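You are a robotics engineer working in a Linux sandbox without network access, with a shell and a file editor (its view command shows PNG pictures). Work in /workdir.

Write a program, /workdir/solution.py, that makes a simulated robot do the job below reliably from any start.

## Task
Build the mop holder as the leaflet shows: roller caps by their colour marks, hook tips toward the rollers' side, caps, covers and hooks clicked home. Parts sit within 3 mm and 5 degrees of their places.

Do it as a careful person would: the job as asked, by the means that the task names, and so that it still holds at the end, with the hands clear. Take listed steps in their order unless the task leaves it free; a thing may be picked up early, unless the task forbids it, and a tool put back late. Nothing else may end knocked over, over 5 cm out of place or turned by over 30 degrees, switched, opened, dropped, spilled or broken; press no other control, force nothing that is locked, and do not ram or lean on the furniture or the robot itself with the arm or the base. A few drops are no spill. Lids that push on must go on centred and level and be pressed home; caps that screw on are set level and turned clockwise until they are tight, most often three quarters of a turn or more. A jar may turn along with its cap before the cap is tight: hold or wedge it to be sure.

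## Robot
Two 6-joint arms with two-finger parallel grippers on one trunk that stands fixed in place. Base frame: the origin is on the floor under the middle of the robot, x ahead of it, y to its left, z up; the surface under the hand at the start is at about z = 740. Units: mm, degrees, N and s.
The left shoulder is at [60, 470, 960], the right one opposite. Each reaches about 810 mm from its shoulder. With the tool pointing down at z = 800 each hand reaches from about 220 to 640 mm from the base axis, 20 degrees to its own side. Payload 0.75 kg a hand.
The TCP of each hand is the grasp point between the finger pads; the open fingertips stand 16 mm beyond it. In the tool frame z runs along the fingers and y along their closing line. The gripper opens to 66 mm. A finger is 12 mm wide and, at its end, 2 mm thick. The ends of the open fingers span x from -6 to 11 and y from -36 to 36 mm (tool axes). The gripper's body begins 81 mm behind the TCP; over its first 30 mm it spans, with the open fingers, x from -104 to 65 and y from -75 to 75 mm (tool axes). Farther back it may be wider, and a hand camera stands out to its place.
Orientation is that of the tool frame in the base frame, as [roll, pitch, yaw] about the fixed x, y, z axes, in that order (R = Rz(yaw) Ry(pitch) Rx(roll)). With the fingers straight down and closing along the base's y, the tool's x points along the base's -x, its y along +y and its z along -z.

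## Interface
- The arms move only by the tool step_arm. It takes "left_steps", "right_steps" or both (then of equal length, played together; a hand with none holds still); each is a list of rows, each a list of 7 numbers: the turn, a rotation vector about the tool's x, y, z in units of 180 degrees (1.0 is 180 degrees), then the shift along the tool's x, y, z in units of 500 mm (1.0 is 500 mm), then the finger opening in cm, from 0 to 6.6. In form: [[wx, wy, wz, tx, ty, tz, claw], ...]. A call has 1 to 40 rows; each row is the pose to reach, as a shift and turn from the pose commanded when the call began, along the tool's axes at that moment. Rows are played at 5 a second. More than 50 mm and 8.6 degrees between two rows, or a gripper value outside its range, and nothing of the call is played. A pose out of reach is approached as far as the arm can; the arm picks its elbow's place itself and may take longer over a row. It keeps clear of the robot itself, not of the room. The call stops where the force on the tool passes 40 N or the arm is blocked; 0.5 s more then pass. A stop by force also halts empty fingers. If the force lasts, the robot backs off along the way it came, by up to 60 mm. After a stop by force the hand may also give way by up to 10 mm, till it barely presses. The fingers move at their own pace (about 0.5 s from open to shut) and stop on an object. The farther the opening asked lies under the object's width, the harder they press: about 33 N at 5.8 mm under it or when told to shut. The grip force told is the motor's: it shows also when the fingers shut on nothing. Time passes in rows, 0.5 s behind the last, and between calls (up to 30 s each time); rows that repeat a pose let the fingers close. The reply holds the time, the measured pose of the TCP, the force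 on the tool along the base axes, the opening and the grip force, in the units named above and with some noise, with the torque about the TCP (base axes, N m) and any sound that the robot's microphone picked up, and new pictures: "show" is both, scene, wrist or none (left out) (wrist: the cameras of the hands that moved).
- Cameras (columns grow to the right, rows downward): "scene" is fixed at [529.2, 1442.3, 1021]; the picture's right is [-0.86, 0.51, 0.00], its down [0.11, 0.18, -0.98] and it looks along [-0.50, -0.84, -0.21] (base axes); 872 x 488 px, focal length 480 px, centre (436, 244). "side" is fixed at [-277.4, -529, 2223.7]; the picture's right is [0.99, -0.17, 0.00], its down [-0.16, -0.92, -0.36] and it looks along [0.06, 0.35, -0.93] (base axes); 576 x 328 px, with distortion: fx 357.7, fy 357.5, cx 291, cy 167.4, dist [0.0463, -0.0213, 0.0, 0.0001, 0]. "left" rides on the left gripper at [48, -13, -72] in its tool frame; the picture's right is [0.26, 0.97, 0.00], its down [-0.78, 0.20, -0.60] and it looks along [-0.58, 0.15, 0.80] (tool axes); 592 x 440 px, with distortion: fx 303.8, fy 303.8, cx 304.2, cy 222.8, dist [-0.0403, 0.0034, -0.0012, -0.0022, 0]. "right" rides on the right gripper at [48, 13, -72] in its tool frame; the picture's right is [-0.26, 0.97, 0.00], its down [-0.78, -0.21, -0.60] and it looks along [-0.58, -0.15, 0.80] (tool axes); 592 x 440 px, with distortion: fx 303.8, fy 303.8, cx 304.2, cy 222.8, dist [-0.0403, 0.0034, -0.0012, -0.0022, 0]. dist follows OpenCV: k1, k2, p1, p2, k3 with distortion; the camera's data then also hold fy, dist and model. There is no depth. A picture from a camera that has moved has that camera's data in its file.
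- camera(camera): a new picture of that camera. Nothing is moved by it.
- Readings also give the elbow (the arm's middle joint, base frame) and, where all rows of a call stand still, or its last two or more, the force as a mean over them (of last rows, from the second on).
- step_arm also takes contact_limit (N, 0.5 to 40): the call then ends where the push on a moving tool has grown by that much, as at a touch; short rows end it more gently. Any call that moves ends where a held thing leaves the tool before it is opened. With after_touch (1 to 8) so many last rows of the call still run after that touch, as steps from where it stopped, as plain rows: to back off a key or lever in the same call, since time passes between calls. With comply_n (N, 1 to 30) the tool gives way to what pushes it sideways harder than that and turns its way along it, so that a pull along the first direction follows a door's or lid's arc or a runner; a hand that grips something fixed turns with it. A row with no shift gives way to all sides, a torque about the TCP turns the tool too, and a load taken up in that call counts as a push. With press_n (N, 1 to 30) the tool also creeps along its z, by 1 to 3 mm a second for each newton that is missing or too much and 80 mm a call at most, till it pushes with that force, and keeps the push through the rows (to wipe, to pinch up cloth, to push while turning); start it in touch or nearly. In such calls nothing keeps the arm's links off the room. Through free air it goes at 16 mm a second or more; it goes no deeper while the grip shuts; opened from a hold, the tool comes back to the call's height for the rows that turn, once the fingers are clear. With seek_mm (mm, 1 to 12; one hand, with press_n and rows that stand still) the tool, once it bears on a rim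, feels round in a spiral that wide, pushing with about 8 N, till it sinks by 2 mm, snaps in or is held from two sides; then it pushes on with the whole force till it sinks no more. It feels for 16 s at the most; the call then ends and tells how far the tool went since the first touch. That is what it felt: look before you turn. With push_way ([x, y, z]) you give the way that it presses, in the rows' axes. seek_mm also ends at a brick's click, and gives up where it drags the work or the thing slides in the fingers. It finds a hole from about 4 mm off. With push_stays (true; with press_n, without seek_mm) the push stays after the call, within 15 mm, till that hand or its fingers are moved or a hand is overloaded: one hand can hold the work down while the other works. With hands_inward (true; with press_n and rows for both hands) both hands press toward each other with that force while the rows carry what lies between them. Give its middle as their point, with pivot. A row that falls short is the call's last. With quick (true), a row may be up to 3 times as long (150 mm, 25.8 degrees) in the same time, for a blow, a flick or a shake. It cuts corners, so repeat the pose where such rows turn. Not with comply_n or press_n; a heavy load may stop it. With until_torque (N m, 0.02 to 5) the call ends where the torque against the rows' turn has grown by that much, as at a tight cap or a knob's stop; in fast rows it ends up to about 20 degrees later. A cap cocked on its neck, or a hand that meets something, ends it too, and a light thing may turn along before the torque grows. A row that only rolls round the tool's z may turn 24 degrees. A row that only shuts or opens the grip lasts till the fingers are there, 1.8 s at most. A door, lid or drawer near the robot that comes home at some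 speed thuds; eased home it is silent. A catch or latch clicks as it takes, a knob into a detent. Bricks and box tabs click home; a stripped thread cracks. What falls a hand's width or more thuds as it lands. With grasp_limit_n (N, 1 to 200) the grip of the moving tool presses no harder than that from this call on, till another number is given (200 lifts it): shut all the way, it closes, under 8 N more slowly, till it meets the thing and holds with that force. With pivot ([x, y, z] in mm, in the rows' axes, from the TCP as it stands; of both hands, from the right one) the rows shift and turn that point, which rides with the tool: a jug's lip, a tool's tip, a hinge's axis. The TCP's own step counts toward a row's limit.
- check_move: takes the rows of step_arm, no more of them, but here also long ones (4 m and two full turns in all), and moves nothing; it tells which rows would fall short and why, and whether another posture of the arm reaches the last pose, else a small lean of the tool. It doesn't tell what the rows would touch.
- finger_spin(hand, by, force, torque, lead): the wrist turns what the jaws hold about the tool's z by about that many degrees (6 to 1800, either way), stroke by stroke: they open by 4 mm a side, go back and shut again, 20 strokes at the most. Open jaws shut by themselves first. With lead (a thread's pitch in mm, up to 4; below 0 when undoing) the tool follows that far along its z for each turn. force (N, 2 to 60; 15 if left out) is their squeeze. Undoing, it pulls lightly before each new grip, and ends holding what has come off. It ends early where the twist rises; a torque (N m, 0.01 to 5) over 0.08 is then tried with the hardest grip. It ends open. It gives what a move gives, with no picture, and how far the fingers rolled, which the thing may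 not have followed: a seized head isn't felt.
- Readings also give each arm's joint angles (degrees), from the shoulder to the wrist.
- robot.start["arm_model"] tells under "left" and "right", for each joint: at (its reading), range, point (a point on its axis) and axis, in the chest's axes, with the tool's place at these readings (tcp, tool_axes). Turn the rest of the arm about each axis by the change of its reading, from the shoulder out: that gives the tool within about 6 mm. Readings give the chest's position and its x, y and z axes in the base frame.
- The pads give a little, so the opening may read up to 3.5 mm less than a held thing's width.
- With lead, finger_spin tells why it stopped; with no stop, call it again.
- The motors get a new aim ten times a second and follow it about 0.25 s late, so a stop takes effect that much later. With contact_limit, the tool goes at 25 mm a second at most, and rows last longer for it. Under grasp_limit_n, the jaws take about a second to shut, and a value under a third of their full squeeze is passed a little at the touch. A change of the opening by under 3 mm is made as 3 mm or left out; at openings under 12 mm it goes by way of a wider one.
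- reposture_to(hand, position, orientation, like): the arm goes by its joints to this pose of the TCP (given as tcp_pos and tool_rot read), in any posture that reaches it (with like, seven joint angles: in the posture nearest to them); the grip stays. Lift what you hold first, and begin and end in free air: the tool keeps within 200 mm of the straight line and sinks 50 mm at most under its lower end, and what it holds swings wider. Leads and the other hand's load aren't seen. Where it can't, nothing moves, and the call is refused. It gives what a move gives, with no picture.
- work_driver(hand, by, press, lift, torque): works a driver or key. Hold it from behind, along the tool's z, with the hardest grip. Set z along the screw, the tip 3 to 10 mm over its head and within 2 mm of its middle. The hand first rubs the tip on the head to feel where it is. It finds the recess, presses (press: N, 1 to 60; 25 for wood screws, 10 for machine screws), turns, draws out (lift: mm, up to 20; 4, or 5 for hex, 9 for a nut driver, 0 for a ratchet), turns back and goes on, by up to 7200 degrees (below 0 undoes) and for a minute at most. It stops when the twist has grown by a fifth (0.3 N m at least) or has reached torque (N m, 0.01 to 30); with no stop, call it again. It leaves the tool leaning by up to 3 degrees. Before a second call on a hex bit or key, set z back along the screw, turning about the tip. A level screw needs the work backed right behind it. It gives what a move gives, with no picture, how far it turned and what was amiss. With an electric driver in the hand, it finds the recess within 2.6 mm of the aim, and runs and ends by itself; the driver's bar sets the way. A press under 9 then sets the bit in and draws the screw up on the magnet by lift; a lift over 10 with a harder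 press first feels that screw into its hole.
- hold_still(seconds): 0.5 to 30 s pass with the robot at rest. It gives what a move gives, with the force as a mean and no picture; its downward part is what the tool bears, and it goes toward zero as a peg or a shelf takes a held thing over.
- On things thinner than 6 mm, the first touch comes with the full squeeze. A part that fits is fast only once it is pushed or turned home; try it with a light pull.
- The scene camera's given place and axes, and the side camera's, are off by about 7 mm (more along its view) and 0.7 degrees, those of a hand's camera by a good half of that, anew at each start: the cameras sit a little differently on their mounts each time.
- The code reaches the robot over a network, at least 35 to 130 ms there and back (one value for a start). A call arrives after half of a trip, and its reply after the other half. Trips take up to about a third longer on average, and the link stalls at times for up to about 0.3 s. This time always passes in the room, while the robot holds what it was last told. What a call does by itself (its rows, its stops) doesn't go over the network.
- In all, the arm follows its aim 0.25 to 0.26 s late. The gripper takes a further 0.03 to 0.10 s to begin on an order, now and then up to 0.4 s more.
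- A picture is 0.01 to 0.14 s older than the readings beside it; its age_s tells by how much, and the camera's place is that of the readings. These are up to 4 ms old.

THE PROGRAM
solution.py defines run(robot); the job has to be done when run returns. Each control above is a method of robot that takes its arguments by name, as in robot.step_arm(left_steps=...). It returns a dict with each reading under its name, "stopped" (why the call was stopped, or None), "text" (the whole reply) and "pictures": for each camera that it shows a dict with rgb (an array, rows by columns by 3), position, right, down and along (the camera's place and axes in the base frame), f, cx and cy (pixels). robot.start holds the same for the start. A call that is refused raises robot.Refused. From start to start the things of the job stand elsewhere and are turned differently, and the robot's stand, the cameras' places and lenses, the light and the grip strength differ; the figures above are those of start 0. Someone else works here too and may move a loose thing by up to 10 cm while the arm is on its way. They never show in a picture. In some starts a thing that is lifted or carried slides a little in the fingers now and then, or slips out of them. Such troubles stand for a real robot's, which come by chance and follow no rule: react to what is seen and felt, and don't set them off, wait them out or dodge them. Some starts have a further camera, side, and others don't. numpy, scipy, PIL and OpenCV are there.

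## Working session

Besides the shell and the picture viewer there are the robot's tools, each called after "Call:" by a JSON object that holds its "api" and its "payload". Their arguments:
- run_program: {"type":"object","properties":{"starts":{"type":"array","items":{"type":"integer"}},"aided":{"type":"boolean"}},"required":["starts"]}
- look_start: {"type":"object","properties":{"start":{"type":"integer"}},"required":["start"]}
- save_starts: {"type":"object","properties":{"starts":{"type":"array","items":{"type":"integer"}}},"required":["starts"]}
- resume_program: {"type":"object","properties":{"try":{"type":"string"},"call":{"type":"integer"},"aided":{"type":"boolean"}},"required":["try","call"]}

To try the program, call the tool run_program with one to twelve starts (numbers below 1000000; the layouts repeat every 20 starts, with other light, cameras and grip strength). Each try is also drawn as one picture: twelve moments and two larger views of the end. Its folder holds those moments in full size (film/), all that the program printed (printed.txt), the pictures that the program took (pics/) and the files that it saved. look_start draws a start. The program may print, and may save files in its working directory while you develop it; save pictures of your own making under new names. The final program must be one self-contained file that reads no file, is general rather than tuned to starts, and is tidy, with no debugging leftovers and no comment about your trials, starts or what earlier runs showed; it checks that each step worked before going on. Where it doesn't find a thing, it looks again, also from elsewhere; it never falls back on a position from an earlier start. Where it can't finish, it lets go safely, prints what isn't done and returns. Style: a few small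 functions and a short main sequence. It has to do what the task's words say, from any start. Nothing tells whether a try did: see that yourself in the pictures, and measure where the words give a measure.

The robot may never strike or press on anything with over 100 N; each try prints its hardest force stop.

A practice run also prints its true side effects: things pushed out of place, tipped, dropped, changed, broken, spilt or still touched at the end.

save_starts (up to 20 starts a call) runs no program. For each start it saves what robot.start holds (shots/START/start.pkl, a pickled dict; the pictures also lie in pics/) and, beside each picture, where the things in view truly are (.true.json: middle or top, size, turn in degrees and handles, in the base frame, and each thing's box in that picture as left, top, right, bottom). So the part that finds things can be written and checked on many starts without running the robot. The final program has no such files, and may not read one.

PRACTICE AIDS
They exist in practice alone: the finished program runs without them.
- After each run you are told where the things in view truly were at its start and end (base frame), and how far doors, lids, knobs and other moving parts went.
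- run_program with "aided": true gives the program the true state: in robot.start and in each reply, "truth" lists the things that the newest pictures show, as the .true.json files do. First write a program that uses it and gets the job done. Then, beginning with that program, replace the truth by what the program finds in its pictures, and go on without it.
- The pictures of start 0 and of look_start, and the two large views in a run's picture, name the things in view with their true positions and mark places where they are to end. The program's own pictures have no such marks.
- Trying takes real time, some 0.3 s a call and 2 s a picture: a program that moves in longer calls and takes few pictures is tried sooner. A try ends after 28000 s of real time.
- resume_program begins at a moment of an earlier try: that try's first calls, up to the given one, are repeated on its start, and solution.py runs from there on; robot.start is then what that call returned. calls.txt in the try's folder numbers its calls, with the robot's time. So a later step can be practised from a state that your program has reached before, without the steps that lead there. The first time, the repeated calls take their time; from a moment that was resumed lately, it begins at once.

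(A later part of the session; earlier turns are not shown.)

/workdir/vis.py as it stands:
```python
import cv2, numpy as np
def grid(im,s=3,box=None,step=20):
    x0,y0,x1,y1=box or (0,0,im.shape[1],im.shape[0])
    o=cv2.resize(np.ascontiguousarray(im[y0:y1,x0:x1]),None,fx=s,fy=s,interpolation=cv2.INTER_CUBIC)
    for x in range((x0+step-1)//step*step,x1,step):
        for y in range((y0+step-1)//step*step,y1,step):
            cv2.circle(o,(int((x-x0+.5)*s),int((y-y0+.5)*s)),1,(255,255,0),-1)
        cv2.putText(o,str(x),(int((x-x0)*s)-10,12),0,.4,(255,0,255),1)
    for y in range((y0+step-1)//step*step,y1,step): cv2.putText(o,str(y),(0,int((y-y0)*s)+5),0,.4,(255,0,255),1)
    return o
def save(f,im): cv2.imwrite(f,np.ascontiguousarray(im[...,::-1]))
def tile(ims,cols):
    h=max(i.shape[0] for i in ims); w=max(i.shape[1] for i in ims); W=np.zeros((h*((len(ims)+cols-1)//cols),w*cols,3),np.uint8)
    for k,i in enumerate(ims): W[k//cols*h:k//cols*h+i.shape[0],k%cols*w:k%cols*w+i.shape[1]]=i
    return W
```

```bash
cd /workdir && cat core.py
```

```text
from functools import lru_cache
from itertools import combinations, product

import cv2
import numpy as np
from numpy.linalg import inv, norm
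from scipy.spatial.transform import Rotation
import sys; sys.path.insert(0, '/workdir'); from dbg import *  #D

# ---------------------------------------------------------------- geometry

TABLE, TRAY_FLOOR, PLATE_TOP = 740.0, 744.0, 752.0


def frame(rot=np.eye(3), pos=(0, 0, 0)):
    m = np.eye(4)
    m[:3, :3], m[:3, 3] = rot, pos
    return m


def shift(x, y, z):
    return frame(pos=(x, y, z))


def turn(axis, degrees):
    c, s = np.cos(np.radians(degrees)), np.sin(np.radians(degrees))
    i, j = (axis + 1) % 3, (axis + 2) % 3
    m = np.eye(4)
    m[i, i], m[i, j], m[j, i], m[j, j] = c, -s, s, c
    return m


def flat(x, y, z, yaw=0.0):
    return shift(x, y, z) @ turn(2, yaw)


def yaw_of(m):
    return np.degrees(np.arctan2(m[1, 0], m[0, 0]))


def wrap(degrees):
    return (degrees + 180) % 360 - 180


def twist(x):
    """The frame for a shift (mm) and a rotation vector (degrees)."""
    return frame(cv2.Rodrigues(np.radians(x[3:]))[0], x[:3])


def untwist(m):
    return np.r_[m[:3, 3], Rotation.from_matrix(m[:3, :3]).as_rotvec(degrees=True)]


def apply(m, points):
    return np.asarray(points, float) @ m[:3, :3].T + m[:3, 3]


def spread(*sigmas):
    return np.diag(np.square(sigmas, dtype=float))


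# ---------------------------------------------------------------- shapes
# A shape is a list of convex solids, each a look and its corner points.

BRIGHT, DARK = (.33, .34, .33), (-.33, -.34, -.33)
LOOKS = dict(white=[BRIGHT] * 2, black=[DARK] * 2, slate=[(-1.1, -.1, .85), (-.2, -.2, -.2)], red=[(1, -.5, -.5)] * 2,
             green=[(-1, 1, -.15)] * 2, blue=[(-.8, -.2, 1)] * 2, lime=[(.4, .6, -1)] * 2)


def lathe(u, v, *rings):
    a = np.linspace(0, 2 * np.pi, 28, endpoint=False)
    return np.vstack([np.c_[u + r * np.cos(a), v + r * np.sin(a), np.full(len(a), z)] for r, z in rings])


def block(u, v, *layers):
    return np.array([(u + i * a / 2, v + j * b / 2, z) for a, b, z in layers for i in (-1, 1) for j in (-1, 1)])


def moved(m, shape):
    return [(look, apply(m, points)) for look, points in shape]


AXLES = [(u, 12) for u in (-140, -90, -25, 25, 90, 140)]
STUDS = [(u, -28) for u in (-172.5, -57.5, 57.5, 172.5)]
BOSSES = [(-205, 12), (205, 12)]
CRADLE = (57.5, 24)
MARKS = dict(red=(-115, -28), blue=(0, -28), green=(115, -28))
PLATE = ([(colour, block(*at, (36, 8, .1))) for colour, at in MARKS.items()]
         + [('white', block(0, 41.15, (390, 2, .1)))]
         + [('white', lathe(*at, (5.05, 0), (5.05, 23.9), (4.6, 24.4))) for at in AXLES]
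         + [('white', lathe(*at, (3.55, 24.4), (3.55, 32.3), (2.85, 33))) for at in AXLES]
         + [('white', block(*at, (9.7, 9.7, 0), (9.7, 9.7, 9.5), (8.7, 8.7, 10))) for at in STUDS]
         + [('white', lathe(*at, (6, 0), (6, 7), (5.5, 7.5))) for at in BOSSES]
         + [('black', block(CRADLE[0] + u, CRADLE[1] + v, (a, b, 0), (a, b, 4))) for s in (-1, 1)
            for u, v, a, b in ((17.6 * s, 0, 2, 17.2), (14 * s, 7.6, 9, 2), (14 * s, -7.6, 9, 2))])


def stem():
    """The hook's bent stem, as short tubes between rings."""
    bends = [shift(0, 4.2, 30.5) @ turn(0, -angle) @ shift(0, -7.1, 0) for angle in (0, 36, 71.5)]
    rings = [apply(m, lathe(0, 0, (3.05, 0))) for m in [shift(0, -2.9, 14), *bends, bends[-1] @ shift(0, 0, 10.8)]]
    return [('slate', np.vstack(pair)) for pair in zip(rings, rings[1:])]


SHAPES = dict(
    roller=[('slate', lathe(0, 0, (13.87, 0), (13.87, 23.7)))],
    level=[('lime', block(0, 0, (31.6, 11.7, 0), (31.6, 11.7, 14.3)))],
    hook=[('slate', block(0, 0, (20, 20, 0), (20.9, 20.9, .8), (20.9, 20.9, 14.3), (20, 20, 15.1)))] + stem(),
    cover=[('white', lathe(0, 0, (14.05, 10.9), (9.8, 13.8), (4.2, 16)))],
    **{colour: [(colour, lathe(0, 0, (10.4, 0), (10.85, 1), (10.85, 13.2), (9.6, 15.2)))] for colour in MARKS})
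HULLS = dict(SHAPES, cover=[('white', lathe(0, 0, (14, 0), (14, 11), (9.8, 13.8), (4.2, 16)))],
             stray=[(None, lathe(0, 0, (12, 0), (12, 28)))])
WIDTHS = dict(roller=27.8, level=11.8, hook=21, cover=28, red=21.7, blue=21.7, green=21.7)
MIDDLES = dict(roller=12.5, level=9, hook=8, cover=7, red=8, blue=8, green=8)

PAD_X, TIP_Z = 3.7, 17.0
TIP = np.array([PAD_X, 0, TIP_Z])
FINGER = np.array([(8.7, .1, 17.1), (-1.3, .1, 17.1), (8.7, 1.9, 17.1), (-1.3, 1.9, 17.1),
                   (20, 4.4, -30), (-17.5, 4.4, -30), (18.3, 21.7, -30), (-17.5, 21.7, -30)])
KNUCKLE = np.array([(x, y, z) for x, z in ((19, -30), (33, -42), (36, -55), (-20, -30), (-20, -50))
                    for y in (3, 22)])


def fingers(opening, solid=FINGER):
    return [('black', (solid + [0, opening / 2, 0]) * [1, side, 1]) for side in (-1, 1)]


class Part:
    def __init__(self, kind, pose):
        self.kind, self.pose, self.sure = kind, pose, True
        self.fit, self.fill = Fit(pose), 0  #D

    def middle(self):
        return apply(self.pose, (0, 0, 8))

    def points(self):
        return apply(self.pose, np.vstack([points for _, points in HULLS[self.kind]]))


class Dropped(Exception):
    """A part has left the fingers."""


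class Stuck(Exception):
    """The job can't go on."""


# ---------------------------------------------------------------- pictures

def colours(tint):
    """Masks for the colours, from the logarithms of red and of blue over green."""
    red, blue = tint[..., 0], tint[..., 1]
    return dict(red=(red > .45) & (blue > -red / 2), green=(red < -.3) & (blue < -.1), blue=blue - red > .55,
                lime=(blue < -.55) & (abs(red + .08) < .12), khaki=(abs(blue + .26) < .15) & (abs(red - .09) < .1))


class View:
    """One picture of a hand's camera."""

    def __init__(self, picture):
        self.rgb = picture['rgb']
        self.smooth = cv2.GaussianBlur(self.rgb.astype(np.float32), (0, 0), .7)
        self.tint = np.log((self.smooth[..., ::2] + 8) / (self.smooth[..., 1:2] + 8))
        self.f, self.centre = picture['f'], np.array([picture['cx'], picture['cy']])
        self.dist = np.array(picture.get('dist', np.zeros(5)))
        self.size = np.array(self.rgb.shape[1::-1])
        self.hidden = np.zeros(self.rgb.shape[:2], bool)

    def camera(self):
        return self.arm.pose(self.q) @ self.arm.mount

    def ground(self, uv, z):
        """The points at height z that these pixels show."""
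        camera = self.camera()
        rays = self.ray(uv) @ camera[:3, :3].T
        return camera[:3, 3] + rays * (z - camera[2, 3]) / np.minimum(rays[..., 2:], -.05)

    def patches(self, mask, z):
        """The patches of a mask as rectangles on a level plane: middle, length, width and heading."""
        for contour in cv2.findContours(mask.astype(np.uint8), cv2.RETR_EXTERNAL, cv2.CHAIN_APPROX_SIMPLE)[0]:
            if cv2.contourArea(contour) > 20:
                middle, (a, b), angle = cv2.minAreaRect(self.ground(contour[:, 0], z)[:, :2].astype(np.float32))
                yield np.array(middle), max(a, b), min(a, b), angle + 90 * (a < b)

    def pixels(self, n):
        x, y = n[..., 0], n[..., 1]
        k1, k2, p1, p2 = self.dist[:4]
        r = x * x + y * y
        k = 1 + k1 * r + k2 * r * r
        return np.stack([x * k + 2 * p1 * x * y + p2 * (r + 2 * x * x),
                         y * k + p1 * (r + 2 * y * y) + 2 * p2 * x * y], -1) * self.f + self.centre

    def project(self, points):
        return self.pixels(np.clip(points[..., :2] / np.maximum(points[..., 2:], 1), -2.5, 2.5))

    def ray(self, uv):
        n = aim = (np.asarray(uv, float) - self.centre) / self.f
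        for _ in range(5):
            n = n + aim - (self.pixels(n) - self.centre) / self.f
        return np.concatenate([n, np.ones_like(n[..., :1])], -1)

    def cover(self, pose, shape, margin=0):
        """The pixels that a shape takes up, given its pose in the camera's frame."""
        mask = np.zeros(self.hidden.shape, np.uint8)
        for _, points in shape:
            rim = self.rim(pose, points, 8)
            if rim is not None and len(rim[0]) > 2:
                polygon = [np.round(rim[1]).astype(np.int32)]
                cv2.fillPoly(mask, polygon, 1)
                if margin:
                    cv2.polylines(mask, polygon, True, 1, 2 * margin)
        return mask > 0

    def rim(self, pose, points, step):
        """Samples of a convex solid's outline: its points, their pixels and outward normals."""
        seen = apply(pose, points)
        if seen[:, 2].min() < 3:
            return None
        n = seen[:, :2] / seen[:, 2:]
        if (n.min(0) > (1.15, .85)).any() or (n.max(0) < (-1.15, -.85)).any():
            return None
        a = cv2.convexHull(n.astype(np.float32), returnPoints=False)[:, 0]
        b = np.roll(a, -1)
        edge = n[b] - n[a]
        length = norm(edge, axis=1) + 1e-9
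        ends = np.r_[0, np.cumsum(length)]
        s = np.arange(step / 2, ends[-1] * self.f, step) / self.f
        k = np.searchsorted(ends, s) - 1
        t = ((s - ends[k]) / length[k])[:, None]
        a, b = a[k], b[k]
        w = t / seen[b, 2:] / (t / seen[b, 2:] + (1 - t) / seen[a, 2:])
        return (points[a] * (1 - w) + points[b] * w, self.pixels(np.clip(n[a] + edge[k] * t, -1.3, 1.3)),
                edge[k, ::-1] * [1, -1] / length[k, None])

    def outline(self, pose, shape, hidden, step=4):
        """The outline samples of a shape that can be seen, with the colour weights of their edges."""
        rims = [(look, rim) for look, points in shape
                if (rim := self.rim(pose, points, step)) is not None and len(rim[0]) > 2]
        out = [(np.zeros((0, 3)), np.zeros((0, 2)), np.zeros((0, 2)), np.zeros((0, 2, 3)))]
        owners = np.zeros(hidden.shape, np.uint8)
        polygons = [[np.round(rim[1]).astype(np.int32)] for _, rim in rims]
        first, last = owners, owners.copy()
        for k in range(len(rims)):
            cv2.fillPoly(last, polygons[k], k + 1)
            cv2.fillPoly(first, polygons[-1 - k], len(rims) - k)
        for k, (look, (points, uv, normal)) in enumerate(rims):
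            if look is None:
                continue
            ok = (uv > 3).all(1) & (uv < self.size - 4).all(1)
            for reach in (0, 2):
                x, y = np.clip(np.round(uv + reach * normal).astype(int), 0, self.size - 1).T
                ok &= ~hidden[y, x] & ((last[y, x] == 0) | (last[y, x] == k + 1) & (first[y, x] == k + 1))
            out.append((points[ok], uv[ok], normal[ok], np.tile(LOOKS[look], (ok.sum(), 1, 1))))
        return [np.concatenate(column) for column in zip(*out)]

    def edges(self, uv, normal, weights, reach):
        """For each sample, how far outward the best edge lies and how strong it is."""
        s = np.arange(-reach - 1, reach + 1.01, .5)
        at = (uv[:, None] + normal[:, None] * s[None, :, None]).astype(np.float32)
        line = cv2.remap(self.smooth, at[..., 0], at[..., 1], cv2.INTER_LINEAR, borderMode=cv2.BORDER_REPLICATE)
        fall, s = np.einsum('ijk,ilk->ijl', line[:, :-2] - line[:, 2:], weights).max(2), s[1:-1]
        k = np.argmax((fall * np.exp(-.5 * (s / reach) ** 2))[:, 1:-1], 1) + 1
        a, b, c = (fall[np.arange(len(k)), k + i] for i in (-1, 0, 1))
        return s[k] + .5 * np.clip(.5 * (a - c) / np.minimum(a - 2 * b + c, -1e-3), -1, 1), b

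    def fit(self, pose, shape, cov, reaches=(12, 8, 5, 3, 2), hidden=None, step=4):
        """Draws a shape's outline onto the picture's edges, from a pose known as well as cov says."""
        hidden = self.hidden if hidden is None else hidden
        fit, prior = Fit(pose), inv(cov)
        for reach in reaches:
            points, uv, normal, weights = self.outline(fit.pose, shape, hidden, step)
            if len(uv) < 8:
                return Fit(pose)
            gap, strength = self.edges(uv, normal, weights, reach)
            seen = apply(fit.pose, points)
            slope = np.c_[normal, -(normal * seen[:, :2]).sum(1) / seen[:, 2]] * self.f / seen[:, 2:]
            slope = slope @ fit.pose[:3, :3]
            jac = np.c_[slope, np.radians(np.cross(points, slope))]
            so_far, x = untwist(inv(pose) @ fit.pose), np.zeros(6)
            for width in reach * np.array([1, .7, .5, .35, .3, .3]):
                trust = np.clip(strength / 5, 0, 1) ** 2 / (1 + ((gap - jac @ x) / width) ** 2) ** 2
                fit.info = jac.T @ (jac * trust[:, None])
                x = np.linalg.solve(fit.info + prior, jac.T @ (trust * gap) - prior @ so_far)
            fit.pose = fit.pose @ twist(x)
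            good = (strength > 2.5) & (abs(gap - jac @ x) < np.hypot(1.1, .55 * self.f / seen[:, 2]))
            fit.hits, fit.share = good.sum(), good.mean()
            fit.dbg = (uv, normal, gap - jac @ x, strength, good)  #D
        return fit


class Fit:
    """A fitted pose, the information on it, and the number and share of outline samples that met an edge."""

    def __init__(self, pose):
        self.pose, self.info, self.hits, self.share = pose, np.zeros((6, 6)), 0, 0.0

    def merit(self):
        return self.hits * self.share


# ---------------------------------------------------------------- kinematics

SHOULDERS = dict(left=np.array([60, 470, 960.]), right=np.array([60, -470, 960.]))
JOINT_AXES = (2, 1, 1, 2, 1, 2)
LINKS = [shift(0, 0, 0), shift(59.5, 0, 300), shift(0, 0, 200), shift(0, 0, 100), shift(0, 0, 199.8), shift(0, 0, 0)]
STIFFNESS = np.array([3.6, 3.6, 3.6, 2.3, 2.3, 1])
SLACK = np.array([.12, .15, .3, .2, .2, .15])
LOWEST, HIGHEST = np.array([-120, -60, 30, -120, 15, -170]), np.array([120, 67, 165, 120, 120, 170])


def forward(side, q):
    m = shift(*SHOULDERS[side])
    for axis, angle, link in zip(JOINT_AXES, q, LINKS):
        m = m @ turn(axis, angle) @ link
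    return m


def inverse(side, m):
    wrist = m[:3, 3] - 199.8 * m[:3, 2] - SHOULDERS[side]
    upper, crank = np.hypot(59.5, 300), np.arctan2(59.5, 300)
    bend = np.arccos(np.clip((wrist @ wrist - upper ** 2 - 300 ** 2) / (600 * upper), -1, 1))
    lift = np.arctan2(norm(wrist[:2]), wrist[2]) - np.arctan2(300 * np.sin(bend), upper + 300 * np.cos(bend))
    q = np.degrees([np.arctan2(wrist[1], wrist[0]), lift - crank, bend + crank])
    w = (turn(2, q[0]) @ turn(1, q[1] + q[2]))[:3, :3].T @ m[:3, :3]
    return np.r_[q, np.degrees([np.arctan2(w[1, 2], w[0, 2]), np.arccos(np.clip(w[2, 2], -1, 1)),
                                np.arctan2(w[2, 1], -w[2, 0])])]


def hand_at(point, yaw, lean=0.0):
    """The hand's pose with the middle of its fingertips at a point; it leans toward the heading yaw."""
    return flat(*point, yaw) @ turn(1, 180 - lean) @ shift(*-TIP)


def tip(hand):
    return apply(hand, TIP)


def above(pose, mm):
    return shift(0, 0, mm) @ pose


def jacobian(side, q):
    """The TCP's shift (mm) and turn (degrees) for a degree of each joint."""
    m = forward(side, q)
    steps = np.array([untwist(inv(m) @ forward(side, q + .01 * unit)) / .01 for unit in np.eye(6)])
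    return (steps.reshape(6, 2, 3) @ m[:3, :3].T).reshape(6, 6).T


def dead_band(q):
    """How far each joint rests beyond its command after a rising and after a falling move."""
    reach = 306 * np.sin(np.radians(q[1] + 11.2)) + 300 * np.sin(np.radians(q[1] + q[2]))
    return (np.array([-.15, reach / 1150, -.15, -.15, -.15, -.2]),
            np.array([.15, .63 + reach / 240, .55, .15, .25, .2]))


def between(a, b, step=20):
    """Poses along the straight way from a to b, without a."""
    way = untwist(inv(a) @ b)
    n = int(max(norm(way[:3]) / step, norm(way[3:]) / 7)) + 1
    return [a @ twist(way * k / n) for k in range(1, n + 1)]


class Arm:
    """One arm, moved in true coordinates: its joint errors, camera mount and friction are allowed for."""

    ERRORS = [1, 1, 1, 2, 2, 2] + [.2, .2, .2, .5, .5, .3] + [.7, .7, .7, .3, .3, .3] + [2]

    def __init__(self, robot, side):
        self.robot, self.side, self.claw, self.clicks = robot, side, 66.0, 0
        self.sign = np.sign(SHOULDERS[side][1])
        self.errors = np.zeros(len(self.ERRORS))
        self.note(robot.start)
        self.command, self.bias, self.sense, self.load = self.read.copy(), np.zeros(6), np.zeros(6), None
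        picture = robot.start['pictures'][side]
        given = frame(np.c_[picture['right'], picture['down'], picture['along']], picture['position'])
        self.mount = twist(untwist(inv(self.read) @ given))
        self.cast = np.median(View(picture).tint, (0, 1))

    def note(self, reply):
        self.reply, self.width = reply, reply[self.side + '_gripper_width']
        self.clicks += 'snap' in str(reply.get('heard'))
        if reply.get('heard'): say('   heard', reply['heard'])  #D
        rot = Rotation.from_euler('xyz', reply[self.side + '_tool_rot'], degrees=True)
        self.read = frame(rot.as_matrix(), reply[self.side + '_tcp_pos'])
        self.q = inverse(self.side, self.read)

    def joint_errors(self, q, errors):
        return errors[:6] + errors[6:12] * np.sin(np.radians(q - [0, 35, 80, 0, 60, 0]))

    def pose(self, q=None, errors=None):
        """Where the hand truly is at these joint readings."""
        q, errors = self.q if q is None else q, self.errors if errors is None else errors
        return shift(0, 0, errors[18]) @ forward(self.side, q + self.joint_errors(q, errors)) @ twist(errors[12:18])

    def joints(self, pose):
        """The joint readings at which the hand truly has this pose."""
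        true = inverse(self.side, shift(0, 0, -self.errors[18]) @ pose @ inv(twist(self.errors[12:18])))
        return true - self.joint_errors(true - self.errors[:6], self.errors)

    def play(self, commands, claw=None, **options):
        """Sends commanded poses as rows, forty to a call."""
        self.claw = self.claw if claw is None else float(np.clip(claw, 0, 66))
        poses = []
        for command in commands:
            poses += between((poses or [self.command])[-1], command, 46)
        for k in range(0, len(poses), 40):
            steps = [untwist(inv(self.command) @ pose) for pose in poses[k:k + 40]]
            rows = [[*(s[3:] / 180), *(s[:3] / 500), self.claw / 10] for s in steps]
            self.note(self.robot.step_arm(**{self.side + '_steps': rows}, **options))
            self.command = poses[k:k + 40][-1]
            if stopped := self.reply['stopped']:
                say('STOPPED', self.side, self.reply['stopped'], tip(self.pose()))  #D
                self.resync()
            if self.load and self.width < WIDTHS[self.load.kind] - 5:
                self.load = None
                raise Dropped
            if stopped:
                return False
        return True

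    def resync(self):
        """Gives the arm an absolute command, so that the steps that follow start from a known one."""
        self.command, self.sense = forward(self.side, self.q - np.mean(dead_band(self.q), 0) - self.bias), np.zeros(6)
        angles = Rotation.from_matrix(self.command[:3, :3]).as_euler('xyz', degrees=True)
        self.note(self.robot.reposture_to(hand=self.side, position=self.command[:3, 3].tolist(),
                                          orientation=angles.tolist(), like=self.reply[self.side + '_joint angles']))

    def room(self, pose):
        """By how many degrees the joints stay within their useful range at this pose."""
        q = self.joints(pose)
        return min((q - LOWEST).min(), (HIGHEST - q).min())

    def follow(self, path, claw=None, **options):
        """Leads the joints along a path of readings, each commanded to the edge of its dead band."""
        commands, last, sense = [], self.q, np.zeros(6)
        lag = self.q - inverse(self.side, self.command) - self.bias
        for q in path:
            rising, falling = dead_band(q)
            moves = abs(q - last) > .015
            sense = np.where(moves, np.sign(q - last), sense)
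            lag = np.where(sense > 0, rising, np.where(sense < 0, falling, lag))
            commands.append(forward(self.side, q - lag - self.bias))
            last = np.where(moves, q, last)
        before, self.sense = self.q, np.where(sense, sense, self.sense)
        if not self.play(commands, claw, **options):
            return False
        went = (sense != 0) & (abs(self.q - before) > .15)
        self.bias = np.clip(self.bias + went * .5 * np.clip(self.q - path[-1], -1, 1), -2, 2)
        return True

    def glide(self, goal, step=20, claw=None):
        """Moves the hand along a straight line."""
        return self.go(between(self.pose(), goal, step), claw)

    def arc(self, a, b):
        """Poses from a to b for long ways: the fingertips go straight, and the hand turns as the joints do."""
        qa, qb = self.joints(a), self.joints(b)
        n = int(max(norm(tip(b) - tip(a)) / 35, norm((qb - qa)[3:] - [0, 0, (qb - qa)[0]]) / 6.5, 1)) + 1
        poses = [self.pose(qa + (qb - qa) * k / n) for k in range(n + 1)]
        return [shift(*tip(a) + (tip(b) - tip(a)) * k / n - tip(pose)) @ pose for k, pose in enumerate(poses)]

    def go(self, poses, claw=None):
        return self.follow([self.joints(pose) for pose in poses], claw)

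    def settle(self, goal, side=.4, height=1.5, angle=.8, point=TIP, tries=8):
        """Corrects the hand till the given point of it and its attitude are within these limits."""
        def miss(q):
            pose = self.pose(q)
            rot = Rotation.from_matrix(goal[:3, :3] @ pose[:3, :3].T).as_rotvec(degrees=True)
            return np.r_[apply(goal, point) - apply(pose, point), rot] / [side, side, height, angle, angle, angle]
        for n in range(tries):
            e = miss(self.q)
            if max(norm(e[:2]), abs(e[2]), norm(e[3:])) < 1:
                self.n = n  #D
                return True
            jac = np.array([(e - miss(self.q + .01 * unit)) / .01 for unit in np.eye(6)]).T
            step = np.linalg.solve(jac.T @ jac + np.diag([3, 3, 1, .1, .1, .1]) * min(1, 4 / norm(e) ** 2), jac.T @ e)
            self.follow([self.q + step / max(1, abs(step).max() / 3)])
        self.n = tries  #D
        return False

    def inch(self, point, step):
        """Moves a point of the hand a short step by shoulder and wrist alone, the other joints resting in their slack."""
        at = apply(self.pose(), point)
        jac = np.array([apply(self.pose(self.q + .01 * unit), point) - at for unit in np.eye(6)]).T / .01
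        turns = np.zeros(6)
        turns[[1, 3, 4]] = np.linalg.solve(jac[:, [1, 3, 4]], step)
        if turns[1] < .05:
            turns[[1, 3, 4]] = 0, *np.linalg.solve(jac[:2, 3:5], step[:2])
        sense = np.sign(turns) * (abs(turns) > .05)
        turns, self.sense = turns * abs(sense) + (sense - self.sense) * SLACK, sense
        self.play([forward(self.side, inverse(self.side, self.command) + turns)])

    def wiggle(self, degrees):
        """Leads the fingertips once round a small circle with the wrist."""
        middle = inverse(self.side, self.command)
        angles = np.linspace(0, 2.5 * np.pi, 16)
        turns = [(0, 0, 0, np.cos(a) / np.sin(np.radians(middle[4])), np.sin(a), 0) for a in angles] + [np.zeros(6)] * 2
        self.play([forward(self.side, middle + degrees * np.array(t)) for t in turns])

    def push(self, goal, force, rows=4):
        """Commands a pose and, beyond it, the give of each joint under a downward force at the fingertips."""
        q = self.joints(goal)
        arm = goal[:3, :3] @ TIP
        jac = jacobian(self.side, q)
        torque = -force * (np.degrees(jac[2]) + np.cross(jac[3:].T, arm)[:, 2]) / 1000
        rising, falling = dead_band(q)
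        lag = (rising + falling) / 2 + (rising - falling) / 2 * np.clip(torque * 3, -1, 1)
        start, end = inverse(self.side, self.command), q - lag - self.bias + torque / STIFFNESS
        return self.play([forward(self.side, start + (end - start) * min(k / rows, 1)) for k in range(1, rows + 2)])

    def grip(self, opening):
        self.play([self.command] * 2, opening)
        return self.width

    def look(self):
        return self.view(self.robot.camera(camera=self.side)['pictures'][self.side])

    def view(self, picture):
        view = View(picture)
        view.q, view.arm, view.opening = self.q, self, self.width
        view.hidden = view.cover(inv(self.mount), fingers(self.width) + fingers(self.width, KNUCKLE), 4)
        if self.load:
            self.see_load(view)
            view.hidden |= view.cover(inv(self.mount) @ self.load.pose, HULLS[self.load.kind], 4)
        return view

    def see_load(self, view):
        """Finds how the held part sits in the fingers: near where it was, or else slid along the pads."""
        kind, held = self.load.kind, self.load.pose
        axes = np.kron(np.eye(2), held[:3, :3])
        axes[:3, 3:] = np.radians(np.cross(held[:3, :3].T, held[:3, :3] @ (0, 0, MIDDLES[kind]))).T
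        best = Fit(inv(self.mount) @ held)
        for doubt, reaches, enough in ((1, (6, 4, 3, 2), .65), (5, (30, 22, 16, 10, 6, 4, 3, 2), .75)):
            cov = inv(axes) @ spread(1.2 * doubt, .4, .7 * doubt, .5, 1.5 * doubt, .5) @ inv(axes).T
            fit = view.fit(inv(self.mount) @ held, SHAPES[kind], cov, reaches, step=3)
            say('   in hand', doubt, fit.hits, '%.2f' % fit.share, axes @ untwist(inv(held) @ self.mount @ fit.pose)); note(view, fit, held=held, kind=kind)  #D
            if fit.share > max(enough, best.share + .1):
                best = fit
            if fit.share > .8:
                break
        self.load.pose = self.mount @ best.pose

    def sight(self, point, distance, yaw, lean):
        """A pose from which the camera sees a point, leaning as little beyond lean as the reach allows."""
        for lean in range(lean, 60, 5):
            hand = hand_at((0, 0, 0), yaw, lean)
            hand = shift(*(point - apply(hand @ self.mount, (0, -.22 * distance, distance)))) @ hand
            if self.room(hand) > 4:
                return hand

    def heading(self, point):
        x, y = point[:2] - SHOULDERS[self.side][:2]
        return np.degrees(np.arctan2(y, x))

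    def find_mount(self, view):
        """Finds the camera's place on the hand from the outline of the open fingertips."""
        hand = inv(self.mount)
        far = np.ones(view.hidden.shape, np.uint8)
        for tip in view.project(apply(hand, [(PAD_X, y * view.opening / 2, TIP_Z) for y in (-1, 1)])):
            cv2.circle(far, tuple(tip.astype(int)), 120, 0, -1)
        fit = view.fit(hand, fingers(view.opening), spread(5, 5, 5, .15, .15, .15),
                       (36, 36, 28, 20, 14, 9, 6, 4, 3, 2), far > 0, 3)
        say(self.side, 'mount', '%.2f' % fit.share, inv(fit.pose)[:3, 3])  #D
        if fit.share > .75:
            self.mount = inv(fit.pose)
        return fit.share > .75


class Tracker:
    """What is known of the plate's place and, from every sight of it, of both arms' errors."""

    def __init__(self, robot):
        self.arms = [Arm(robot, side) for side in SHOULDERS]
        self.state = np.zeros(2 * len(Arm.ERRORS) + 3)
        self.cov = spread(*Arm.ERRORS, *Arm.ERRORS, 50, 50, 10)
        self.placed = []

    def plate(self, state=None):
        x, y, yaw = (self.state if state is None else state)[-3:]
        return flat(x, y, PLATE_TOP, yaw)

    def errors_of(self, arm, state):
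        return np.split(state[:-3], 2)[self.arms.index(arm)]

    def doubt_plate(self, mm):
        self.cov[-3:, -3:] += spread(mm, mm, mm / 4)

    def fit_plate(self, view, state, cov, reaches):
        def expected(s):
            return inv(view.arm.pose(view.q, self.errors_of(view.arm, s)) @ view.arm.mount) @ self.plate(s)
        pose = expected(state)
        jac = np.array([untwist(inv(pose) @ expected(state + .01 * unit)) / .01 for unit in np.eye(len(state))]).T
        doubt = jac @ cov @ jac.T + spread(.3, .3, .3, .08, .08, .08)
        fit = view.fit(pose, PLATE + self.placed, doubt, reaches)
        gain = cov @ jac.T @ inv(doubt)
        fit.state = state + gain @ untwist(inv(pose) @ fit.pose)
        fit.cov = cov - gain @ (doubt - inv(inv(doubt) + fit.info / 2)) @ gain.T
        return fit

    def see_plate(self, view):
        """Fits the plate where it is thought to be, or else nearby or where its colour marks suggest."""
        fit = self.fit_plate(view, self.state, self.cov, (8, 5, 3, 2, 2))
        if fit.share < .85:
            cov = self.cov + spread(*np.zeros(len(self.state) - 3), 12, 12, 3)
            other = max((self.fit_plate(view, np.r_[self.state[:-3], place], cov, (24, 16, 10, 6, 4, 3, 2))
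                         for place in [self.state[-3:], *plate_guesses(view)]), key=Fit.merit)
            fit = other if other.merit() > 1.2 * fit.merit() else fit
        say('   plate', fit.hits, '%.2f' % fit.share, fit.state[-3:], fit.state[-3:] - self.state[-3:]); note(view, plate=(self.plate(), list(self.placed)))  #D
        self.last = fit; note(view, fit)  #D
        if fit.share < .6 or fit.hits < 60:
            return None
        self.state, self.cov = fit.state, (fit.cov + fit.cov.T) / 2
        for arm in self.arms:
            arm.errors = self.errors_of(arm, self.state)
        return view.camera() @ fit.pose


def plate_guesses(view):
    """Places of the plate (x, y, yaw) that agree with two of its colour marks."""
    masks = colours(view.tint - view.arm.cast)
    marks = [(np.array(MARKS[colour]), middle) for colour in MARKS
             for middle, length, width, _ in view.patches(masks[colour] & ~view.hidden, PLATE_TOP)
             if 24 < length < 48 and 3 < width < 14]
    for (a, p), (b, q) in combinations(marks, 2):
        if .8 * norm(b - a) < norm(q - p) < 1.2 * norm(b - a):
            yaw = np.degrees(np.arctan2(*(q - p)[::-1]))
            yield [*((p + q) / 2 - turn(2, yaw)[:2, :2] @ (a + b) / 2), yaw]
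```

```bash
cd /workdir && cat find.py; cat lg.sh; cat off.py
```

```text
from core import *  #X

# ---------------------------------------------------------------- finding loose parts

CORNER, CELLS = np.array([180, -680]), (600, 1320)
GRID = np.stack(np.meshgrid(*map(np.arange, CELLS), indexing='ij'), -1) + CORNER
SIGHT = 754.0


def paint(image, points, value, corner=CORNER):
    """Fills the convex hull of table points in a map of one pixel a millimetre."""
    hull = cv2.convexHull(np.round((points[:, :2] - corner)[:, ::-1] * 8).astype(np.int32))
    return cv2.fillConvexPoly(image, hull, value, shift=3)


def upright(pose):
    return pose[2, 2] > .9


def square(size):
    return np.ones((size, size), np.uint8)


def disc(size):
    return cv2.getStructuringElement(cv2.MORPH_ELLIPSE, (size, size))


class Plan:
    """A picture laid flat on the table, one pixel a millimetre, with a mask for each look."""

    def __init__(self, view):
        self.view, self.camera = view, view.camera()
        self.tried = []  #D
        uv = view.project(apply(inv(self.camera), np.dstack([GRID, np.full(CELLS, SIGHT)])[::4, ::4] + [1.5, 1.5, 0]))
        uv = cv2.resize(uv.astype(np.float32), CELLS[::-1])
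        self.seen = cv2.remap(np.uint8(~view.hidden), uv, None, cv2.INTER_NEAREST) > 0
        self.seen &= norm(GRID - self.camera[:2, 3], axis=2) < 1.5 * (self.camera[2, 3] - SIGHT)
        rgb = cv2.remap(view.smooth, uv, None, cv2.INTER_LINEAR) + 8
        tint = np.log(rgb[..., ::2] / rgb[..., 1:2]) - view.arm.cast
        self.masks, cool, grey = colours(tint), cv2.blur(tint[..., 1] - tint[..., 0], (3, 3)), rgb.mean(2) * self.seen
        light = cv2.morphologyEx(cv2.morphologyEx(rgb.mean(2), cv2.MORPH_OPEN, square(13)) * self.seen, cv2.MORPH_CLOSE, square(41))
        halfway = np.clip(cv2.morphologyEx(cool, cv2.MORPH_OPEN, square(41)) / 2 + .09, -.08, .2)
        shade = grey / (light + 1)
        self.masks['slate'] = (cool - halfway > (shade - .6) / 2.5) & (shade < .8) & (cool < .45) & (tint[..., 0] > -.2)
        grey = cv2.morphologyEx(grey, cv2.MORPH_CLOSE, disc(9)) + 300 * ~self.seen
        self.masks['white'] = (grey > 1.15 * cv2.morphologyEx(grey, cv2.MORPH_OPEN, disc(33))) & (abs(cool) < .14)

    def shadow(self, points):
        """Where points show in the plan."""
        eye = self.camera[:3, 3]
        return eye + (points - eye) * (SIGHT - eye[2]) / np.minimum(points[:, 2:] - eye[2], -1)

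    def draw(self, image, pose, shape, value, corner=CORNER):
        for _, points in shape:
            paint(image, self.shadow(apply(pose, points)), value, corner)
        return image

    def shows(self, part):
        """Whether a part is in view with a margin all round."""
        area = cv2.dilate(self.draw(np.zeros(CELLS, np.uint8), part.pose, HULLS[part.kind], 1), disc(7)) > 0
        return area.any() and self.seen[area].mean() > .97

    def match(self, mask, cell, kind, floor):
        """The resting poses of a kind that best cover the mask near a cell."""
        patch = cv2.getRectSubPix(mask, (141, 141), tuple(map(float, cell[::-1])))
        middle = GRID[cell]
        for rest in RESTS[kind]:
            scored = []
            for yaw in YAWS.get(kind, [0]):
                pose = flat(*middle, floor, yaw) @ rest
                pose = shift(*middle - self.shadow(apply(pose, [(0, 0, 8)]))[0, :2], 0) @ pose
                template = self.draw(np.zeros((121, 121), np.float32), pose, SHAPES[kind], 1, middle - 60)
                _, score, _, at = cv2.minMaxLoc(cv2.matchTemplate(patch, template, cv2.TM_CCORR))
                scored.append((score, shift(at[1] - 10, at[0] - 10, 0) @ pose))
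            yield from (pose for _, pose in sorted(scored, key=lambda pair: -pair[0])[:5 if upright(rest) else 2])

    def trace(self, mask, kind, pose):
        """Fits a part's outline from a rough pose, and scores how well it covers the mask."""
        level = np.kron(np.eye(2), pose[:3, :3])
        cov = level.T @ spread(2, 2, 1, .3, .3, 8 * (kind in YAWS) + .1) @ level
        fit = self.view.fit(inv(self.camera) @ pose, SHAPES[kind], cov, (4, 3, 2, 2), step=2)
        part = Part(kind, self.camera @ fit.pose)
        inside = mask[self.draw(np.zeros(CELLS, np.uint8), part.pose, SHAPES[kind], 1) > 0]
        part.fit, part.fill, part.score = fit, inside.mean(), inside.sum() * (.5 + fit.share)
        return part

    def parts(self, floor):
        """The parts that rest where the floor's height is known."""
        found, strays = [], []
        for look in dict.fromkeys(shape[0][0] for shape in SHAPES.values()):
            mask = self.seen * (np.clip(3 * cv2.blur(np.float32(self.masks[look]), (5, 5)), 0, 1) * 2 - 1)
            left = np.float32(self.masks[look] & self.seen)
            for _ in range(30):
                fill = cv2.blur(cv2.blur(left, (11, 11)), (7, 7)) * (floor > 0)
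                cell = np.unravel_index(fill.argmax(), CELLS)
                if fill[cell] < .7:
                    break
                cv2.circle(left, tuple(map(int, cell[::-1])), 12, 0, -1)
                part = max((self.trace(mask, kind, pose) for kind in SHAPES if SHAPES[kind][0][0] == look
                            for pose in self.match(mask, cell, kind, floor[cell])), key=lambda part: part.score)
                self.tried.append(part)  #D
                if part.fit.share > .6 and part.fill > .5 and part.fit.share + part.fill > 1.4:
                    found.append(part)
                    self.draw(left, part.pose, SHAPES[part.kind], 0)
                    self.draw(mask, part.pose, SHAPES[part.kind], -1)
                elif look != 'white' and fill[cell] > .85:
                    strays.append(Part('stray', shift(*GRID[cell], floor[cell])))
        return found + [stray for stray in strays if all(norm(stray.middle() - part.middle()) > 18 for part in found)]


RESTS = {kind: [np.eye(4)] for kind in SHAPES}
RESTS['hook'] += [shift(0, 0, 10.45) @ turn(1, 90) @ turn(2, angle) for angle in (0, 90, 180, 270)]
YAWS = dict(hook=range(0, 360, 15), level=range(0, 180, 15))


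def find_tray(plan):
    """The pose of the khaki tray in a plan."""
    mask = cv2.morphologyEx(np.uint8(plan.masks['khaki'] & plan.seen), cv2.MORPH_OPEN, disc(5))
    for contour in cv2.findContours(mask, cv2.RETR_EXTERNAL, cv2.CHAIN_APPROX_SIMPLE)[0]:
        middle, size, angle = cv2.minAreaRect(np.float32(contour[:, 0, ::-1] + CORNER))
        if abs(max(size) - 300) < 25 and abs(min(size) - 168) < 20:
            return flat(*middle, TABLE, (angle + 90 * (size[0] < size[1]) + 90) % 180 - 90)
#!/bin/bash
# condensed log: lg.sh RUN [from] [to]
awk -v a=${2:-0} -v b=${3:-99999} '$1>=a && $1<=b' runs/$1/log.txt | cut -c1-${W:-200}
"""offline helpers: rebuild views from packs; python3 off.py RUN key key ... -> v/a.png"""
import pickle, glob, sys
from core import *
from dbg import *
class FakeArm:
    def __init__(s,p): s.p=p; s.mount=p['mount']; s.cast=p.get('cast',np.array([0,-.02])); s.side=p['side']; s.sign=1 if s.side=='left' else -1
    def pose(s,q=None,errors=None): return s.p['cam']@inv(s.mount)
def mk(p):
    if p['rgb'].ndim<3: p['rgb']=cv2.imdecode(p['rgb'],1)
    v=View(p); v.arm=FakeArm(p); v.q=p['q']; v.opening=p['opening']; v.pk=p
    v.hidden=v.cover(inv(p['mount']),fingers(p['opening'])+fingers(p['opening'],KNUCKLE),4); return v
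def load(run): return pickle.load(open(glob.glob(f'/workdir/runs/{run}/log.pkl')[0],'rb'))
def get(run,*tags): return [mk(s) for t,s in load(run)[1] if not tags or t in tags]
def shown(p,s=1,box=None):
    if p['rgb'].ndim<3: p['rgb']=cv2.imdecode(p['rgb'],1)
    o=cv2.resize((255*(p['rgb']/255.)**.8).astype(np.uint8),None,fx=s,fy=s,interpolation=cv2.INTER_CUBIC)
    for uv,good in p.get('fits',[]):
        for u,g in zip(uv,good): cv2.circle(o,tuple(np.round((u+.5)*s-.5).astype(int)),0 if s<2 else 1,(255,255,0) if g else (255,0,255),-1)
    return o if box is None else o[int(box[1]*s):int(box[3]*s),int(box[0]*s):int(box[2]*s)].copy()
if __name__=='__main__':
    ims=[]; S=None; s=1; box=None
    for a in sys.argv[1:]:
        if 'start' in a: S=load(a)[1]
        elif a=='z': s=2; box=(150,40,450,300)
        else:
            lo,hi=(a.split('-')+[a])[:2]
            for k,p in S:
                if int(lo)<=k<=int(hi): o=shown(p,s,box); cv2.putText(o,str(k),(4,16),0,.6,(0,255,255),2); ims.append(o)
    o=tile(ims,3 if len(ims)<10 else 4 if len(ims)<17 else 6); k=min(1,1800/o.shape[1])
    save('/workdir/v/a.png',cv2.resize(o,None,fx=k,fy=k,interpolation=cv2.INTER_AREA))
```

```bash
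cd /workdir; cat dbg.py; ls runs | tail -12; ls runs/019_start3
```

```text
import pickle, time, numpy as np, cv2
from vis import *
np.set_printoptions(precision=1,suppress=True,linewidth=190)
class D: robot=None; shots=[]; ims={}; lines=[]; views=[]
class Rec:
    """wraps the robot and counts calls"""
    def __init__(s,robot): s.r=robot; s.start=robot.start; s.Refused=robot.Refused; s.n=0; s.log=[]; s.pics=0; D.robot=s
    def __getattr__(s,n):
        def f(**kw):
            r=getattr(s.r,n)(**kw); s.n+=1; s.pics+=n=='camera'; s.last=r
            if 'truth' in r and r['truth']: s.truth=r['truth']
            s.log.append((n,kw,{k:v for k,v in r.items() if k not in('pictures','truth')})); return r
        return f
def say(*a):
    a=['%.1f'%x if isinstance(x,(float,np.floating)) else x for x in a]
    line='%4d '%(D.robot.n if D.robot else 0)+' '.join(map(str,a))
    if D.robot:
        with open('log.txt','a') as f: f.write(line+'\n')
def drawfit(v,fit,s=2,box=None,o=None):
    if o is None: o=cv2.resize(v.rgb,None,fx=s,fy=s,interpolation=cv2.INTER_CUBIC)
    if hasattr(fit,'dbg'):
        for p,g in zip(fit.dbg[0],fit.dbg[4]): cv2.circle(o,tuple(np.round((p+.5)*s-.5).astype(int)),0 if s==1 else 1,(255,255,0) if g else (255,0,255),-1)
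    if box: o=o[box[1]*s:box[3]*s,box[0]*s:box[2]*s]
    return o
def pack(v):
    return dict(rgb=v.rgb,f=v.f,cx=v.centre[0],cy=v.centre[1],dist=v.dist,q=v.q,side=v.arm.side,opening=v.opening,mount=v.arm.mount.copy(),cam=v.camera(),cast=v.arm.cast,errors=v.arm.errors.copy())
def note(v,*fits,**extra):
    """remember a view with the fits drawn on it"""
    if not D.robot: return
    if not hasattr(v,'key'):
        v.key=D.robot.n; p=pack(v); p['rgb']=cv2.imencode('.png',v.rgb)[1]; p['fits']=[]; v.pk=p; D.shots.append((v.key,p))
    v.pk['fits']+=[(f.dbg[0].astype(np.float32),f.dbg[4]) for f in fits if hasattr(f,'dbg')]; v.pk.update(extra); v.pk['cam']=v.camera()
def dump():
    pickle.dump((D.robot.log,D.shots,None),open('log.pkl','wb'))
016_start37
017_start3
018_start1
018_start11
018_start2
018_start3
019_start0
019_start1
019_start11
019_start2
019_start3
019_start7
calls.txt
film
film.png
log.pkl
log.txt
pics
printed.txt
solution.py
```

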